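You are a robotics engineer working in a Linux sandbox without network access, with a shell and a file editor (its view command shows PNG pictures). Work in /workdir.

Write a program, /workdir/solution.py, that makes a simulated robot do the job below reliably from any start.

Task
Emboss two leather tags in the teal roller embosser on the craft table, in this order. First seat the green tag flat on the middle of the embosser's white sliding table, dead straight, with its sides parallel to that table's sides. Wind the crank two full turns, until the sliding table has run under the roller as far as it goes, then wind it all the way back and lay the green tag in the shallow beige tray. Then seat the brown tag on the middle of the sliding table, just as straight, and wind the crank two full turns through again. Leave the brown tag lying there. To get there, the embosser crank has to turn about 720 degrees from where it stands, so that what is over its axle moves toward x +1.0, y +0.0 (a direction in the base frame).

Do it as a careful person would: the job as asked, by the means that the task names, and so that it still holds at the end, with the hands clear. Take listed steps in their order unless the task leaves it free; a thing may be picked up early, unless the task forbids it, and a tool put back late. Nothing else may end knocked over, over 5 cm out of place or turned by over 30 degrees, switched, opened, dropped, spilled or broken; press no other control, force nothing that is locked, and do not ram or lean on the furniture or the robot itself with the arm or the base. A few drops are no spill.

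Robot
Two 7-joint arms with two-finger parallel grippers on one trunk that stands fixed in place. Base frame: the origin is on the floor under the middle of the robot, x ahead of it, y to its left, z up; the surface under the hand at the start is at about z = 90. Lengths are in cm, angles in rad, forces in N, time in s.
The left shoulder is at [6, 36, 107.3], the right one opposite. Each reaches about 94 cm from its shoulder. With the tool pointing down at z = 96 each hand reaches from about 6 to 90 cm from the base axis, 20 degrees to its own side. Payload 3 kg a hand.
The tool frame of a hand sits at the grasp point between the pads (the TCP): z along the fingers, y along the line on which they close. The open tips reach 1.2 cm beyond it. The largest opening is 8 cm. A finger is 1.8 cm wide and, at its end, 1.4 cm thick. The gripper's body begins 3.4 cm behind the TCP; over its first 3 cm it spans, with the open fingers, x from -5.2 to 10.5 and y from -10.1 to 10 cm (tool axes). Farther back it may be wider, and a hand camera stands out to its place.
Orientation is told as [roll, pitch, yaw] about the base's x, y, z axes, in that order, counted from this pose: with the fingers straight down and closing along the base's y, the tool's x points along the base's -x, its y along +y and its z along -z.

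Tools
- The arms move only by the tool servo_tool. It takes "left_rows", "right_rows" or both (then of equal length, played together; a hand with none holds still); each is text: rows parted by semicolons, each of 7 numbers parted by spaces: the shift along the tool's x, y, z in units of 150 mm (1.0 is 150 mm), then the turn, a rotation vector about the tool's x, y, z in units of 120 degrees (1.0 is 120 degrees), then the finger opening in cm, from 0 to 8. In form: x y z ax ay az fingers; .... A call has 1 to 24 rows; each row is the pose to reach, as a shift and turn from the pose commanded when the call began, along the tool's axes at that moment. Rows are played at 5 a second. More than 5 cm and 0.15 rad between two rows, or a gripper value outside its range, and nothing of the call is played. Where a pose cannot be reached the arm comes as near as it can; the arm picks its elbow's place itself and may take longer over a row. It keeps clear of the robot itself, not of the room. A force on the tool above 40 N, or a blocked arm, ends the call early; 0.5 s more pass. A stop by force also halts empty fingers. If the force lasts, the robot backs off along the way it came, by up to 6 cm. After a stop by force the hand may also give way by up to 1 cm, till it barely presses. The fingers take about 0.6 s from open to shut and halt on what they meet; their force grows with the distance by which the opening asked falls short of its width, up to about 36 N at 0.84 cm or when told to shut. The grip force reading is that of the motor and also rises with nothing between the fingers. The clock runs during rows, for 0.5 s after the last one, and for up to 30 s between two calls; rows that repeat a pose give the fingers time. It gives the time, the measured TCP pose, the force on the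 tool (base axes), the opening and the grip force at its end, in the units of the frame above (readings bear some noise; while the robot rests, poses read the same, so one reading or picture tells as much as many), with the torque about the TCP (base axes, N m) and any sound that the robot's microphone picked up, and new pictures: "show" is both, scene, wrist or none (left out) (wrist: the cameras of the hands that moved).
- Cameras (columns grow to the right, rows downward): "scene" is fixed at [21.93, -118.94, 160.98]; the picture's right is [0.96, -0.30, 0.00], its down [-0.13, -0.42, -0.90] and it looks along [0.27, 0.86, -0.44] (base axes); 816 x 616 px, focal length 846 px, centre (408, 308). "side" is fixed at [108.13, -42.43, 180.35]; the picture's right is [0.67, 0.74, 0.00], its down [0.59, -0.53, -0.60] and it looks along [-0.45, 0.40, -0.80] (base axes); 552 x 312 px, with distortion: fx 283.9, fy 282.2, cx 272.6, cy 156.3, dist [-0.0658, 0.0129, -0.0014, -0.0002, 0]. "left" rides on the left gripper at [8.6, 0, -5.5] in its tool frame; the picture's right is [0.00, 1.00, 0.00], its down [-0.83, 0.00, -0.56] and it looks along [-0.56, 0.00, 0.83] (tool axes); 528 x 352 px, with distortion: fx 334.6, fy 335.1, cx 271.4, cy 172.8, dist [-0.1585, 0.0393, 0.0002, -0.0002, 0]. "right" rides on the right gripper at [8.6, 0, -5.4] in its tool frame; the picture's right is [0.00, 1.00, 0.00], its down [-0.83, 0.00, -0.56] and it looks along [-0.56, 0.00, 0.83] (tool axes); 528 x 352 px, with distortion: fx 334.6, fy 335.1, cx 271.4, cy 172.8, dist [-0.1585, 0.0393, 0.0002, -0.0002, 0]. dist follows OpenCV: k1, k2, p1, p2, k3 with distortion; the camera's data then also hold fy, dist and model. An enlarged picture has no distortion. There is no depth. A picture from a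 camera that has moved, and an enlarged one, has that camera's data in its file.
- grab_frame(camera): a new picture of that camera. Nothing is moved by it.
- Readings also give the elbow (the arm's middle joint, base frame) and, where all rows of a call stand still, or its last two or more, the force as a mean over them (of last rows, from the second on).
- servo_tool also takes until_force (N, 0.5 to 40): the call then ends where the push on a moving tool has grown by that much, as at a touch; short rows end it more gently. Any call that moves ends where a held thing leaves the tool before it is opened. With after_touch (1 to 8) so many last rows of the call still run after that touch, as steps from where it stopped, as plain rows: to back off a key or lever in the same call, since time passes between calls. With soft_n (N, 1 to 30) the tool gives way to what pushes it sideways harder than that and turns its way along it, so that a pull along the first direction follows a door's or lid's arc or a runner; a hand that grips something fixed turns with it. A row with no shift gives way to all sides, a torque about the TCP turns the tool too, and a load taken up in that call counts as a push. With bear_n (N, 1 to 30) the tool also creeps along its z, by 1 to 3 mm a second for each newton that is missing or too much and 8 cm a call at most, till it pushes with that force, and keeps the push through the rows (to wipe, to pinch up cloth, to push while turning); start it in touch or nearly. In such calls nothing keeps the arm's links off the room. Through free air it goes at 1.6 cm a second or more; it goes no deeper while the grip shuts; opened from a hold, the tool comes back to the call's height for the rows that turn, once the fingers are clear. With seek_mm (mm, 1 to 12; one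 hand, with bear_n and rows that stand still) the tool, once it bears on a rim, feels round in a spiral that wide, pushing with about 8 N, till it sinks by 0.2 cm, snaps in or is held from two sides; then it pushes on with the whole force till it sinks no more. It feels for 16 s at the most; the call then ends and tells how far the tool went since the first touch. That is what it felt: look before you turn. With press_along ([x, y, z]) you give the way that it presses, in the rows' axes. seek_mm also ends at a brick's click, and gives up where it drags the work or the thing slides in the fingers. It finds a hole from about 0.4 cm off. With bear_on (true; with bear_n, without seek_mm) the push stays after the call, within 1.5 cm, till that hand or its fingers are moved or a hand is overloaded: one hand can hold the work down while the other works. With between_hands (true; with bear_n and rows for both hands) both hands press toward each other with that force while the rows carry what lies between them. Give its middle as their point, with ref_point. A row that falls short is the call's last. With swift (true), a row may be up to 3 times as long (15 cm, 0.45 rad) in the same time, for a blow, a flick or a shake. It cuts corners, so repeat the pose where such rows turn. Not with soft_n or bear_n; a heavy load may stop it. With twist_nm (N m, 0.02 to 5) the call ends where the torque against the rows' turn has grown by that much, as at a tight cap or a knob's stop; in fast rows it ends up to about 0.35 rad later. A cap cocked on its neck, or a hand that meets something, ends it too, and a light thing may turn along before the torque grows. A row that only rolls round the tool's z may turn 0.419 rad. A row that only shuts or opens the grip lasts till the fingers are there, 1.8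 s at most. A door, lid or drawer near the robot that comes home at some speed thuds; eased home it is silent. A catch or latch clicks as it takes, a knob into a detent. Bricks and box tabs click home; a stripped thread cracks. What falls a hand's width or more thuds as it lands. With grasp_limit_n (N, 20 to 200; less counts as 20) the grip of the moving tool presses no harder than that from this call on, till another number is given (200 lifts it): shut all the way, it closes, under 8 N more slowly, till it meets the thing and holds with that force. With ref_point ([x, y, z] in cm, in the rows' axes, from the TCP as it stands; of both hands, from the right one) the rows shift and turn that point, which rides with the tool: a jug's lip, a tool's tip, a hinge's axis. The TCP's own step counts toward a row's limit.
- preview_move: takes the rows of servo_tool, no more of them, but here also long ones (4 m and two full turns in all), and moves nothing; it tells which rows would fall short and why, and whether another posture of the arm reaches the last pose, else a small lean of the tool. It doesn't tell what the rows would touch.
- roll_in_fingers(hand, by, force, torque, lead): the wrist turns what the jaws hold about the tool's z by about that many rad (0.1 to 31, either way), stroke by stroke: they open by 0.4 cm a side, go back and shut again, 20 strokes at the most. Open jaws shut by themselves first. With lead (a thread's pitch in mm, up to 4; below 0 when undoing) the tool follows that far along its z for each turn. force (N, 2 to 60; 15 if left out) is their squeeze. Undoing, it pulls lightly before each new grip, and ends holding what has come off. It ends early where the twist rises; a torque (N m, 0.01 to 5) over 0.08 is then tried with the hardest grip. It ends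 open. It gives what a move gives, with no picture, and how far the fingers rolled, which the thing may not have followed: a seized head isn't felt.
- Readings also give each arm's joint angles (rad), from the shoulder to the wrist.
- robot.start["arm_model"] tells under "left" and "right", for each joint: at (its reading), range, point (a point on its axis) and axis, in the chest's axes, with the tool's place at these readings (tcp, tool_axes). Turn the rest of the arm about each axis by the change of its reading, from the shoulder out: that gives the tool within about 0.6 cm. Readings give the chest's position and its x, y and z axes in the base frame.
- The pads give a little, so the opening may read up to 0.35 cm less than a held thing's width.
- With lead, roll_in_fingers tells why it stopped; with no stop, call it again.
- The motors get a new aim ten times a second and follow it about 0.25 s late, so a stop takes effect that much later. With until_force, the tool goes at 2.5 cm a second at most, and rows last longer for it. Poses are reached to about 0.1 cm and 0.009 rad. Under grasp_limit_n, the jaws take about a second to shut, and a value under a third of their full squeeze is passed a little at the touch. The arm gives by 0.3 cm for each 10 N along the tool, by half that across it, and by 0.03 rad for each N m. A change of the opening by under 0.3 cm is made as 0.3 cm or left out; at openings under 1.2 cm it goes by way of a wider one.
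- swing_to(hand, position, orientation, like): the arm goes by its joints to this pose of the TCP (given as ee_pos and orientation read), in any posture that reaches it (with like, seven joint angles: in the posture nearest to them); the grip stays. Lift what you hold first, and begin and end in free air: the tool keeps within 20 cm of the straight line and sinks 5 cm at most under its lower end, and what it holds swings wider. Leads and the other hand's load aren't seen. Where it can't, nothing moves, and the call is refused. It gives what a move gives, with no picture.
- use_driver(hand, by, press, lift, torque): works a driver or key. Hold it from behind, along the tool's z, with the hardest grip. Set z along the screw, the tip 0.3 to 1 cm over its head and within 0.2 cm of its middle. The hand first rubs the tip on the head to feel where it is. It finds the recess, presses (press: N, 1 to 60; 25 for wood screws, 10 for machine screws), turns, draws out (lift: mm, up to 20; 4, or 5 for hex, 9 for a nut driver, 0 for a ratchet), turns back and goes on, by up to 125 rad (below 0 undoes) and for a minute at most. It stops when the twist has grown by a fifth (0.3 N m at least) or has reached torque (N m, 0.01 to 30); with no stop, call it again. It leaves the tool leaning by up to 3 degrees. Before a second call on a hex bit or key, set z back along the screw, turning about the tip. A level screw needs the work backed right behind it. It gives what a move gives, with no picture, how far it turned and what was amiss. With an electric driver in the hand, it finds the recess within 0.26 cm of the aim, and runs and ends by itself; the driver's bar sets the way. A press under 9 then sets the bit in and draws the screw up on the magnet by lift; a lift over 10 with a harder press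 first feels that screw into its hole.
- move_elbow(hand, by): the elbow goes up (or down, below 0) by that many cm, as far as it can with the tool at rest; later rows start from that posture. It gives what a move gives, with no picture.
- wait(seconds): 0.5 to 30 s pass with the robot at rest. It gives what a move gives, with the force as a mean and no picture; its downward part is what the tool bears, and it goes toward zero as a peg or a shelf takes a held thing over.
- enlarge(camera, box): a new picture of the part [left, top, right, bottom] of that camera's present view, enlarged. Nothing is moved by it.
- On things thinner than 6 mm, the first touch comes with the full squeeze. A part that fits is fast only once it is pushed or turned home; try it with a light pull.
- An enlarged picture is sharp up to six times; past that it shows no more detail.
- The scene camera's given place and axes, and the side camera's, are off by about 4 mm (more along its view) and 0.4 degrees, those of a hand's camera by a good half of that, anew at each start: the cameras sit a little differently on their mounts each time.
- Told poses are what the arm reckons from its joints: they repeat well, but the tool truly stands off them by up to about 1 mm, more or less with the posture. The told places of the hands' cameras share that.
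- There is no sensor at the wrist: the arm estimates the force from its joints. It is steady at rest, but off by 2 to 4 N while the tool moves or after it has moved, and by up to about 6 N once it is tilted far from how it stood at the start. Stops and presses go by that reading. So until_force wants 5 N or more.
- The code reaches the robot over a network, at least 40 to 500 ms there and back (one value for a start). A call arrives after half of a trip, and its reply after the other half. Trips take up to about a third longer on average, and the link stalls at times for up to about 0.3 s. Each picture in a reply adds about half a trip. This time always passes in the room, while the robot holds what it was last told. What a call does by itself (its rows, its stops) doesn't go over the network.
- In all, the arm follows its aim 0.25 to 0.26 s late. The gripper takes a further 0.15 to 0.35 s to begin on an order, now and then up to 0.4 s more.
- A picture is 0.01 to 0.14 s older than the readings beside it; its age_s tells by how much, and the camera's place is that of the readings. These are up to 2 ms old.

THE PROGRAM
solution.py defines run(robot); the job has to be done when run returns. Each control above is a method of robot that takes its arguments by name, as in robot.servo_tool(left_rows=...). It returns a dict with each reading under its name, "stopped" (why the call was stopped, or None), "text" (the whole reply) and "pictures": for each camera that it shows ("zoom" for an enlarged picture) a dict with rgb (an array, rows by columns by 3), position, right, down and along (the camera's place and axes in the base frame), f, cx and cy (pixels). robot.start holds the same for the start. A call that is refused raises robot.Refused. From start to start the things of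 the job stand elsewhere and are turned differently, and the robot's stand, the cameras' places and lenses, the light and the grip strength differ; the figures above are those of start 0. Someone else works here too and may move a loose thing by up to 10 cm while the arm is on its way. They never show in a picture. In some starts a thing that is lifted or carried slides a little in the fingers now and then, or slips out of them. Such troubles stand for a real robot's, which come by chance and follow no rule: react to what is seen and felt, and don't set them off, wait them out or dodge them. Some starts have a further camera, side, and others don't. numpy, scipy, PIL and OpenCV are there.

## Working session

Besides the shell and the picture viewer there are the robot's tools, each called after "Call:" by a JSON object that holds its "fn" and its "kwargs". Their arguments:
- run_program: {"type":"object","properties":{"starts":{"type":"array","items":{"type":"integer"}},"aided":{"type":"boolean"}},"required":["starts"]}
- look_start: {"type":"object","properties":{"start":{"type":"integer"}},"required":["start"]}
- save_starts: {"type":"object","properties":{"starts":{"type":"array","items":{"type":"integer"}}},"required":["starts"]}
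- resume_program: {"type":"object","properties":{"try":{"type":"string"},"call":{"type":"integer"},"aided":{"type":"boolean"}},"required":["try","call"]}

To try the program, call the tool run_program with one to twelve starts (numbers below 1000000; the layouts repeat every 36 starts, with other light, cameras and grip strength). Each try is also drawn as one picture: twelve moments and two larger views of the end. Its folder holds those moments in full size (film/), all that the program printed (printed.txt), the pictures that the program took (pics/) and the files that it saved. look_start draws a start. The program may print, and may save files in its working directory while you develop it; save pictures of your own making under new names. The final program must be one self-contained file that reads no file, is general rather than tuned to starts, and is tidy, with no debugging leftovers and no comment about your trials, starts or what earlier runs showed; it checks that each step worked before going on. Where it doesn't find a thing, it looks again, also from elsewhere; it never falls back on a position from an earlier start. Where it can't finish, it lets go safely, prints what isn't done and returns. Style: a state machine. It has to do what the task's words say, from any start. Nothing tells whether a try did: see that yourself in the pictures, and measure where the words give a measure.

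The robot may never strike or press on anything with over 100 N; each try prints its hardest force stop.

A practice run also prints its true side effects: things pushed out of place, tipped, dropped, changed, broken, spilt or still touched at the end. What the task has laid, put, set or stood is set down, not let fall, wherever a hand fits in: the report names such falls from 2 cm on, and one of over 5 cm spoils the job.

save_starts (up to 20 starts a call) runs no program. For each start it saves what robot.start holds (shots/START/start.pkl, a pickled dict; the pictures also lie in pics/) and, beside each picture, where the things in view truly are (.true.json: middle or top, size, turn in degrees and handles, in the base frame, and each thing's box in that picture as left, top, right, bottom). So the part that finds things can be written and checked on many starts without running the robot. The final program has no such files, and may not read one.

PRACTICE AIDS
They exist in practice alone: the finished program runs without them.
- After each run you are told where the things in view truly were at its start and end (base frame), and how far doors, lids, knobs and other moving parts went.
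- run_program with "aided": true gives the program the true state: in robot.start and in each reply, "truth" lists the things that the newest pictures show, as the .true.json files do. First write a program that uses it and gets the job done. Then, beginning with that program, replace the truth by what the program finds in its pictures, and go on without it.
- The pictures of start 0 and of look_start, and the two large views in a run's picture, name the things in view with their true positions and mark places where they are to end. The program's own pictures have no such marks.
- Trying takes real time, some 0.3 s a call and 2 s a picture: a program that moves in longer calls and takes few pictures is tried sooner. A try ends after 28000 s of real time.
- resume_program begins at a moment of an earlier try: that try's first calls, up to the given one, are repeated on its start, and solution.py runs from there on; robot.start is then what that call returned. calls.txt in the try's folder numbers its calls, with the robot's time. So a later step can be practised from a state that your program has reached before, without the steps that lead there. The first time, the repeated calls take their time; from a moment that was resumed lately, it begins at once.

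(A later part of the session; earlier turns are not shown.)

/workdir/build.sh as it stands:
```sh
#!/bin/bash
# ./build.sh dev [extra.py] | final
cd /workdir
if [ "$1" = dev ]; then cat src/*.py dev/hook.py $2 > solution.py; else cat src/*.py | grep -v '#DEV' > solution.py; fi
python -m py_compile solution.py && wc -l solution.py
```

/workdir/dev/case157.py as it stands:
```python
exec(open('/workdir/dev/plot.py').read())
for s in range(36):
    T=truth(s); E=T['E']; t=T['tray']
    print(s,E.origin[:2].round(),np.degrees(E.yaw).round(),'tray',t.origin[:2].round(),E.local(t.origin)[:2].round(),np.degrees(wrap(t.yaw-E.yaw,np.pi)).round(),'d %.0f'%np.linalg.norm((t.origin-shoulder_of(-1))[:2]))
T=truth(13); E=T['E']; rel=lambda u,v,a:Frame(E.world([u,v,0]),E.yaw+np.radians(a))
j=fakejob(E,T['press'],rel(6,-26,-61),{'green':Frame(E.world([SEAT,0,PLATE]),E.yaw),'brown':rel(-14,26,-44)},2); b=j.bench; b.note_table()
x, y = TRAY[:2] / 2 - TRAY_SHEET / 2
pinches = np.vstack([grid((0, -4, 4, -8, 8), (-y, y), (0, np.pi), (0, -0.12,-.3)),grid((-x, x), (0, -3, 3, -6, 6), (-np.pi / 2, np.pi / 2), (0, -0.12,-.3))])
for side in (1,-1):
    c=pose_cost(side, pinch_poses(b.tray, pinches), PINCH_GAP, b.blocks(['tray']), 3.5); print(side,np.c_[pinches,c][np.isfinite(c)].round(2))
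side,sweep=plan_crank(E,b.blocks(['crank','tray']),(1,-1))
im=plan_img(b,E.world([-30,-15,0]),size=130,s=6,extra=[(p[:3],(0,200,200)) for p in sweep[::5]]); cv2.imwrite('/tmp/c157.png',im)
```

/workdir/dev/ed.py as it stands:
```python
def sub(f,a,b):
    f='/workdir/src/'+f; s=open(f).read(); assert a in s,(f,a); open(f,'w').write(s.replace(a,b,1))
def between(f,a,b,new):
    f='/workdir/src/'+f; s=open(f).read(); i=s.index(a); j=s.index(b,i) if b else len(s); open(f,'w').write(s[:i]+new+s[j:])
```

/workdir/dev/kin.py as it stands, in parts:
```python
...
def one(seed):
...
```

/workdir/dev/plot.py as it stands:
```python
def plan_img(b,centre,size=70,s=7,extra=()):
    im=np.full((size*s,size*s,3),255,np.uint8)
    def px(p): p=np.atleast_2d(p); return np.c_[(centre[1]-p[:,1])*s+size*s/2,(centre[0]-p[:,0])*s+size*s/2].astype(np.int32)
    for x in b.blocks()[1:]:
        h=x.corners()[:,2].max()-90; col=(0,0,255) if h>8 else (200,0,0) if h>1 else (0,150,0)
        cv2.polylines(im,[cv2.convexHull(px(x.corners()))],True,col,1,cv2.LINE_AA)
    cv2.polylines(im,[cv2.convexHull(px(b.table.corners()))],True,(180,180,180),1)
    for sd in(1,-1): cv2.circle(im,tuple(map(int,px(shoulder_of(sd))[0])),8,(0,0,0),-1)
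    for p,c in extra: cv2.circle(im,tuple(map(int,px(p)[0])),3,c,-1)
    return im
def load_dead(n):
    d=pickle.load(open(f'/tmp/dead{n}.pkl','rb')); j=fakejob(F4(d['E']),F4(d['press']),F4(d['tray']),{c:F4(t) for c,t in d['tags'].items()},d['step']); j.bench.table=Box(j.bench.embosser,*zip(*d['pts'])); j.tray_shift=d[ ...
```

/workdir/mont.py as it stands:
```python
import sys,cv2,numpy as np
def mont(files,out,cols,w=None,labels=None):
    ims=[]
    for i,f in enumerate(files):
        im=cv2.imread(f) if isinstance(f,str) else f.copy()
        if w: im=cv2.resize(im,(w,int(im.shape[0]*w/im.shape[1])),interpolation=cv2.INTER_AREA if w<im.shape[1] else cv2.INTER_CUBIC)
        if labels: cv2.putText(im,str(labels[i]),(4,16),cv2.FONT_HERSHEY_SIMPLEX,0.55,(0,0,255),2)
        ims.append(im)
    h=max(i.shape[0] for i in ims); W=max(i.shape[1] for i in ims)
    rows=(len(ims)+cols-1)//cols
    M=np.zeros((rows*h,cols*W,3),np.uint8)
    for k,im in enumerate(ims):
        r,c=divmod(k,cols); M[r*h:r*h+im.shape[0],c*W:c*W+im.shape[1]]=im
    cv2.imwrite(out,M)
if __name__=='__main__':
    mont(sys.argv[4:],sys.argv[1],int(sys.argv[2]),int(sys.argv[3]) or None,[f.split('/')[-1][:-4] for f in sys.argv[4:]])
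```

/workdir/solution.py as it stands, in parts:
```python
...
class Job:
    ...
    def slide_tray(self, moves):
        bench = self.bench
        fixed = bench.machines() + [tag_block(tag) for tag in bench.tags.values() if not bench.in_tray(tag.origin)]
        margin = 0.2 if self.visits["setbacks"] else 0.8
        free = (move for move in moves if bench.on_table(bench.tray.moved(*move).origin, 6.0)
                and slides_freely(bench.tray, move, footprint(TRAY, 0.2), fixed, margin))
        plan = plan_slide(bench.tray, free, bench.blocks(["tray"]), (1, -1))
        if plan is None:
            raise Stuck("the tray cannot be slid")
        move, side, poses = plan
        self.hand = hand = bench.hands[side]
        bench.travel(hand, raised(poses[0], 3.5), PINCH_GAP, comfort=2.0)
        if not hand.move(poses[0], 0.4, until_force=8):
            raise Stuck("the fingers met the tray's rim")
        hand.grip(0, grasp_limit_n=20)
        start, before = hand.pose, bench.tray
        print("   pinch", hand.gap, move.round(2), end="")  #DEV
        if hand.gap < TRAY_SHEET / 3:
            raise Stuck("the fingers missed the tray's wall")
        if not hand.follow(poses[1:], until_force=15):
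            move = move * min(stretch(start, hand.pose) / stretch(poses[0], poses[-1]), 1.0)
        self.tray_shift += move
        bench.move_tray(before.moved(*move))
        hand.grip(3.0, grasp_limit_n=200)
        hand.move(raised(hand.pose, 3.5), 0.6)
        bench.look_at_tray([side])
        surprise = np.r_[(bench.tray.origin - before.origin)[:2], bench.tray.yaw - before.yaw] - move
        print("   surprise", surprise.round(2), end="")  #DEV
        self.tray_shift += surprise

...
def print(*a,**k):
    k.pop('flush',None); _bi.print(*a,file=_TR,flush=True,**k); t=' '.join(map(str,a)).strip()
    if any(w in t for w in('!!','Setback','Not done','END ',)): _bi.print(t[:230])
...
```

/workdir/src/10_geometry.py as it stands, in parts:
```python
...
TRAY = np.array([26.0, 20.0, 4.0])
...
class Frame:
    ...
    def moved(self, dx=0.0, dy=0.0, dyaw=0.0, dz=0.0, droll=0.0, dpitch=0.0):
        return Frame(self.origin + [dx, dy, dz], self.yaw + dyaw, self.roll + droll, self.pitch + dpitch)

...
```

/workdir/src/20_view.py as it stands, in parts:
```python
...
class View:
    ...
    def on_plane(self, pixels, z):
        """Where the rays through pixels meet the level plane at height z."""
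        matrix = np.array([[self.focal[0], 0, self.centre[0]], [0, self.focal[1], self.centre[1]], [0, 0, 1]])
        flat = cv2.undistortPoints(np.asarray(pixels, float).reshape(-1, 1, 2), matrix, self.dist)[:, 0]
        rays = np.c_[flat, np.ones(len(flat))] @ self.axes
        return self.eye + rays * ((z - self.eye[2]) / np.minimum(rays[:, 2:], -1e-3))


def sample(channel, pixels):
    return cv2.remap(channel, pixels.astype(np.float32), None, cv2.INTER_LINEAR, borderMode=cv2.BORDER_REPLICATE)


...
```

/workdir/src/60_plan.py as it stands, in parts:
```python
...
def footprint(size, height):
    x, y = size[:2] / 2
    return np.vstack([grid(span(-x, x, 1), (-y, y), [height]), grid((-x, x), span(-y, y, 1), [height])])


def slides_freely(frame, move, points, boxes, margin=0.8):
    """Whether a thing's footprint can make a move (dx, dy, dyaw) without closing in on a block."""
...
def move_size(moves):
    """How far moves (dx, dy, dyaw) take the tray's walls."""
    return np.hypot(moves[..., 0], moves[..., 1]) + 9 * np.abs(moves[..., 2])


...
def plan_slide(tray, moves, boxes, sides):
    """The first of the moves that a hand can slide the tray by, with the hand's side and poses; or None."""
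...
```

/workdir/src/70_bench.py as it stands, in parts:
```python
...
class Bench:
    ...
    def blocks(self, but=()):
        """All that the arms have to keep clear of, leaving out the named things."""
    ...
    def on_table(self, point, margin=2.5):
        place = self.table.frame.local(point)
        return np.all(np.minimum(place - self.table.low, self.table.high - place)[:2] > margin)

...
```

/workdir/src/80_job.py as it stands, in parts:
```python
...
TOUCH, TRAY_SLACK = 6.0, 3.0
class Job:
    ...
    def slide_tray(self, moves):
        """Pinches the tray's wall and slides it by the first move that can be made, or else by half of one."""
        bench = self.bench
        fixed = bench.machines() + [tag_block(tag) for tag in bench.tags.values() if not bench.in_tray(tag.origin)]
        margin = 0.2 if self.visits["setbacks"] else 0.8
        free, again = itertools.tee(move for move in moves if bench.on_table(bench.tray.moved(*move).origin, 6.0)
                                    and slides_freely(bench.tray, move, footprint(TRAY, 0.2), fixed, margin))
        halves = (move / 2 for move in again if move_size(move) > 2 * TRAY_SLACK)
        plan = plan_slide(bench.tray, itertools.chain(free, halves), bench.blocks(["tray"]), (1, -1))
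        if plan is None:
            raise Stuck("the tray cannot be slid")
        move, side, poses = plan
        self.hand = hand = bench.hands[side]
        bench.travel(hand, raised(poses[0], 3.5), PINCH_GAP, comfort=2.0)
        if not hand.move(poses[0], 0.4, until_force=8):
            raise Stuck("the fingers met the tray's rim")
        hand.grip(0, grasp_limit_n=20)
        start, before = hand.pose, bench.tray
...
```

```bash
cd /workdir; export OMP_NUM_THREADS=1 OPENBLAS_NUM_THREADS=1; sed -i "1i exec(open('/workdir/dev/lib.py').read())" dev/case157.py; python dev/case157.py
```

```text
0 [70.  0.] -0.0 tray [ 62. -30.] [ -8. -30.] 22.0 d 57
1 [65.  5.] -0.0 tray [ 47. -22.] [-18. -27.] -21.0 d 44
2 [ 57. -42.] -45.0 tray [ 39. -66.] [  4. -29.] 37.0 d 44
3 [65.  5.] -0.0 tray [ 56. -20.] [ -9. -25.] -5.0 d 53
4 [65.  5.] -0.0 tray [ 53. -22.] [-12. -27.] -50.0 d 49
5 [ 50. -50.] -45.0 tray [ 39. -74.] [ 10. -25.] 42.0 d 50
6 [65.  5.] -0.0 tray [ 60. -20.] [ -5. -26.] 64.0 d 56
7 [65. -5.] -0.0 tray [ 81. -30.] [ 16. -25.] -15.0 d 75
8 [ 57. -42.] -45.0 tray [ 31. -54.] [-10. -27.] -71.0 d 31
9 [65.  5.] -0.0 tray [ 57. -25.] [ -8. -30.] 75.0 d 52
10 [65.  5.] -0.0 tray [ 56. -23.] [ -9. -28.] 59.0 d 51
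11 [65. 15.] -0.0 tray [68. -9.] [  3. -24.] -1.0 d 68
12 [ 71. -28.] -45.0 tray [ 64. -58.] [ 16. -25.] 40.0 d 62
13 [85. -5.] -0.0 tray [ 68. -32.] [-17. -27.] -39.0 d 62
14 [65.  5.] -0.0 tray [ 49. -22.] [-16. -27.] 53.0 d 45
15 [65.  5.] -0.0 tray [ 56. -24.] [ -9. -29.] -28.0 d 51
16 [ 53. -46.] -45.0 tray [ 28. -61.] [ -7. -28.] -27.0 d 33
17 [65. -5.] -0.0 tray [ 55. -35.] [-10. -30.] -33.0 d 49
18 [65. 10.] -0.0 tray [ 76. -20.] [ 12. -30.] -62.0 d 72
19 [70.  0.] -0.0 tray [ 60. -24.] [-10. -24.] 2.0 d 55
20 [70.  0.] -0.0 tray [ 66. -31.] [ -4. -31.] -21.0 d 60
21 [70.  5.] -0.0 tray [ 60. -26.] [-10. -30.] -22.0 d 55
22 [70.  0.] -0.0 tray [ 81. -35.] [ 11. -35.] 0.0 d 75
23 [65. -5.] -0.0 tray [ 61. -38.] [ -4. -33.] 15.0 d 55
24 [65.  5.] -0.0 tray [ 61. -23.] [ -4. -28.] -3.0 d 56
25 [70.  0.] -0.0 tray [ 71. -29.] [  1. -29.] 18.0 d 66
26 [65.  0.] -0.0 tray [ 47. -29.] [-18. -29.] 0.0 d 42
27 [70.  0.] -0.0 tray [ 74. -30.] [  4. -30.] 82.0 d 68
28 [65.  5.] -0.0 tray [ 77. -20.] [ 12. -25.] 64.0 d 73
29 [ 70. -10.] -0.0 tray [ 78. -36.] [  8. -26.] 38.0 d 72
30 [70.  5.] -0.0 tray [ 59. -23.] [-11. -28.] 23.0 d 55
31 [65.  0.] -0.0 tray [ 58. -29.] [ -7. -29.] -54.0 d 53
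32 [ 70. -10.] -0.0 tray [ 54. -36.] [-16. -26.] 37.0 d 48
33 [65.  5.] -0.0 tray [ 58. -25.] [ -7. -30.] -39.0 d 54
34 [65. 35.] -0.0 tray [78.  6.] [ 13. -29.] 26.0 d 83
35 [70.  5.] -0.0 tray [ 71. -24.] [  1. -29.] -29.0 d 66
1 []
-1 [[  0.    -9.85   0.    -0.12   3.68]
 [  0.    -9.85   0.    -0.3    1.12]
 [  0.    -9.85   3.14   0.     0.7 ]
 [  0.    -9.85   3.14  -0.12   1.08]
 [ -4.    -9.85   3.14  -0.3    1.82]
 [  4.    -9.85   0.     0.     1.04]
 [  4.    -9.85   0.    -0.12   0.67]
 [  4.    -9.85   0.    -0.3    0.37]
 [  4.    -9.85   3.14   0.     1.31]
 [  8.    -9.85   0.    -0.3    0.6 ]
 [-12.85  -6.     1.57  -0.3    4.22]]
```

```bash
cd /workdir; export OMP_NUM_THREADS=1 OPENBLAS_NUM_THREADS=1; cat > /tmp/e.py <<'EOF'
exec(open('/workdir/dev/ed.py').read())
sub('80_job.py','''slides it by the first move that can be made, or else by half of one."""''','''slides it by the first of the moves that can be made."""''')
sub('80_job.py','''        free, again = itertools.tee(move for move in moves if bench.on_table(bench.tray.moved(*move).origin, 6.0)
                                    and slides_freely(bench.tray, move, footprint(TRAY, 0.2), fixed, margin))
        halves = (move / 2 for move in again if move_size(move) > 2 * TRAY_SLACK)
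        plan = plan_slide(bench.tray, itertools.chain(free, halves), bench.blocks(["tray"]), (1, -1))
''','''        free = (move for move in moves if bench.on_table(bench.tray.moved(*move).origin, 6.0)
                and slides_freely(bench.tray, move, footprint(TRAY, 0.2), fixed, margin))
        plan = plan_slide(bench.tray, free, bench.blocks(["tray"]), (1, -1))
''')
EOF
python /tmp/e.py
(python dev/kin.py 0 36 2 > /tmp/k0.txt &  python dev/kin.py 1 36 2 > /tmp/k1.txt; wait); cat /tmp/k0.txt /tmp/k1.txt | sort -n | cut -c1-150
```

```text
0 0 ok drops 0 drags 0 slides 2 rows 1424 spare 2.1 gap 31.0 tray 0.0 0 cpu 25 
1 1 ok drops 0 drags 0 slides 2 rows 1485 spare 2.4 gap 15.6 tray 0.0 0 cpu 29 
2 2 ok drops 0 drags 1 slides 2 rows 1571 spare 0.6 gap 18.6 tray 0.0 0 cpu 31 
3 3 ok drops 0 drags 0 slides 2 rows 1571 spare 2.7 gap 16.5 tray 0.0 0 cpu 30 
4 4 ok drops 0 drags 0 slides 2 rows 1395 spare 2.6 gap 18.8 tray 0.0 12 cpu 24 
5 5 ok drops 0 drags 1 slides 2 rows 1536 spare 0.2 gap 18.8 tray 0.0 -12 cpu 35 
6 6 ok drops 0 drags 0 slides 2 rows 1538 spare 2.5 gap 25.7 tray 1.0 0 cpu 28 
7 7 ok drops 0 drags 0 slides 2 rows 1463 spare -0.1 gap 27.8 tray 0.0 0 cpu 30 
8 8 ok drops 0 drags 0 slides 4 rows 1575 spare 1.1 gap 19.6 tray 1.0 0 cpu 23 
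9 9 ok drops 0 drags 0 slides 2 rows 1539 spare 2.6 gap 12.5 tray 0.0 0 cpu 26 
10 10 ok drops 0 drags 0 slides 2 rows 1476 spare 2.2 gap 25.8 tray 0.0 0 cpu 24 
11 11 ok drops 0 drags 0 slides 2 rows 1492 spare 1.4 gap 17.1 tray 0.0 0 cpu 30 
12 12 ok drops 0 drags 1 slides 2 rows 1516 spare 0.3 gap 18.5 tray 0.0 0 cpu 26 
13 13 ok drops 0 drags 0 slides 2 rows 1422 spare 0.0 gap 30.3 tray 1.0 0 cpu 22 
14 14 ok drops 0 drags 0 slides 2 rows 1402 spare 2.0 gap 18.6 tray 0.0 0 cpu 26 
15 15 ok drops 0 drags 0 slides 2 rows 1476 spare 1.8 gap 9.8 tray 0.0 0 cpu 25 
16 16 ok drops 0 drags 0 slides 2 rows 1459 spare 0.8 gap 17.2 tray 0.0 0 cpu 33 
17 17 ok drops 0 drags 0 slides 2 rows 1377 spare 2.4 gap 12.2 tray 0.0 0 cpu 23 
18 18 ok drops 0 drags 0 slides 2 rows 1474 spare -0.2 gap 21.6 tray 2.8 0 cpu 25 
19 19 ok drops 0 drags 0 slides 2 rows 1556 spare 1.9 gap 14.0 tray 0.0 0 cpu 24 
20 20 ok drops 0 drags 0 slides 2 rows 1423 spare 1.3 gap 26.3 tray 0.0 0 cpu 23 
21 21 ok drops 0 drags 0 slides 2 rows 1394 spare 4.0 gap 26.2 tray 0.0 0 cpu 26 
22 22 ok drops 0 drags 0 slides 0 rows 1249 spare 0.7 gap 27.1 tray 0.0 0 cpu 26 
23 23 ok drops 0 drags 0 slides 1 rows 1324 spare 2.6 gap 24.3 tray 0.0 -12 cpu 23 {'Setback in return_tray: the tray cannot be slid': 1}
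24 24 ok drops 0 drags 0 slides 2 rows 1561 spare 2.6 gap 16.0 tray 0.0 0 cpu 30 
25 25 ok drops 0 drags 0 slides 2 rows 1443 spare 2.1 gap 30.9 tray 0.0 0 cpu 25 
26 26 ok drops 0 drags 0 slides 2 rows 1410 spare 2.6 gap 16.6 tray 0.0 0 cpu 28 
27 27 ok drops 0 drags 0 slides 2 rows 1517 spare 0.4 gap 18.7 tray 1.0 0 cpu 31 
28 28 ok drops 0 drags 0 slides 3 rows 1561 spare 0.9 gap 18.4 tray 2.0 0 cpu 31 
29 29 ok drops 0 drags 1 slides 2 rows 1619 spare 0.3 gap 21.7 tray 1.0 0 cpu 38 
30 30 ok drops 0 drags 0 slides 2 rows 1420 spare 0.1 gap 26.2 tray 0.0 0 cpu 26 
31 31 ok drops 0 drags 0 slides 2 rows 1437 spare 2.7 gap 26.9 tray 0.0 0 cpu 26 
32 32 ok drops 0 drags 0 slides 2 rows 1400 spare 1.9 gap 14.0 tray 1.4 0 cpu 28 
33 33 ok drops 0 drags 0 slides 2 rows 1405 spare 2.5 gap 25.9 tray 1.0 0 cpu 23 
34 34 ok drops 0 drags 0 slides 2 rows 1423 spare -0.0 gap 25.8 tray 1.0 0 cpu 30 
35 35 ok drops 0 drags 0 slides 2 rows 1490 spare 2.9 gap 25.6 tray 1.0 0 cpu 27 
```

```bash
cd /workdir; ./build.sh final; awk 'length>120 {print FILENAME": "FNR}' solution.py; grep -n "DEV\|print(" solution.py; python - <<'EOF'
import ast,re
src=open('/workdir/solution.py').read(); t=ast.parse(src)
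names=re.findall(r'[A-Za-z_][A-Za-z_0-9]*',src)
from collections import Counter
c=Counter(names)
defs=[]
for n in ast.walk(t):
    if isinstance(n,(ast.FunctionDef,ast.ClassDef)): defs.append(n.name)
    if isinstance(n,ast.Name) and isinstance(n.ctx,ast.Store): defs.append(n.id)
    if isinstance(n,ast.Attribute) and isinstance(n.ctx,ast.Store): defs.append(n.attr)
print('once only:',sorted({d for d in defs if c[d]==1}))
# unused locals / args
for f in ast.walk(t):
    if isinstance(f,ast.FunctionDef):
        st={n.id for n in ast.walk(f) if isinstance(n,ast.Name) and isinstance(n.ctx,ast.Store)}|{a.arg for a in f.args.args}
        ld={n.id for n in ast.walk(f) if isinstance(n,ast.Name) and isinstance(n.ctx,ast.Load)}
        u=st-ld-{'_','self'}
        if u: print(f.name,u)
L=src.split('\n')
for i,l in enumerate(L):
    if re.match(r'(def |class |# ---)',l) and i>2:
        k=0
        while L[i-1-k]=='': k+=1
        if k!=2 and not L[i-1-k].startswith('# '): print('blank',i+1,k,l)
    if l!=l.rstrip(): print('trail',i+1)
EOF
python -m pyflakes solution.py 2>&1 | head; python -m pycodestyle --max-line-length=120 solution.py 2>&1 | head; head -5 src/20_view.py | cat -A | head -4
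```

```text
1686 solution.py
796:        edge = self.held.world(footprint(TAG, 0.2)) if self.laden else np.zeros((0, 3))
920:def footprint(size, height):
937:    blocks, middle = higher_than(boxes, tag.origin[2]), footprint(TAG / 2, 0.2)
946:            free = min(box.distance(moved.world(footprint(TAG, 0.2))).min() for box in blocks)
1304:                print(f"Setback in {state}: {trouble}")
1309:        print(f"Done: {self.steps.pop(0).text}.")
1317:            print(f"Not done: {step.text}.")
1470:        print("The tag is not in the fingers.")
1510:        print(f"The {colour} tag lies {off:.2f} cm off the middle and {askew:.2f} degrees off straight.")
1551:                and slides_freely(bench.tray, move, footprint(TRAY, 0.2), fixed, margin))
once only: ['on_plane']
python3.13: No module named pyflakes
python3.13: No module named pycodestyle
$
# ---------------------------------------------------------------- pictures$
$
class View:$
```

```bash
cd /workdir; grep -l on_plane dev/*.py; cat > /tmp/e.py <<'EOF'
exec(open('/workdir/dev/ed.py').read())
between('20_view.py','\n    def on_plane(','\n\ndef sample(','')
EOF
python /tmp/e.py; ./build.sh final; sed -n 158,176p solution.py; rm -rf v/src_final1; cp -r src v/src_final1; cp solution.py v/solution_final1.py
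```

```text
1679 solution.py
        r2 = x * x + y * y
        gain = 1 + r2 * (k1 + r2 * (k2 + r2 * k3))
        bent = np.stack([x * gain + 2 * p1 * x * y + p2 * (r2 + 2 * x * x),
                         y * gain + 2 * p2 * x * y + p1 * (r2 + 2 * y * y)], -1)
        pixels = np.clip(bent * self.focal + self.centre, -1e4, 1e4)
        inside = (seen[..., 2] > 1) & (r2 < 2.5) & np.all((pixels >= 1) & (pixels <= self.size - 2), -1)
        return pixels, inside

    def visible(self, points, boxes=()):
        shown = self.project(points)[1]
        for box in [*self.blockers, *boxes]:
            shown[shown] = ~box.hides(self.eye, points[shown])
        return shown


def sample(channel, pixels):
    return cv2.remap(channel, pixels.astype(np.float32), None, cv2.INTER_LINEAR, borderMode=cv2.BORDER_REPLICATE)
```

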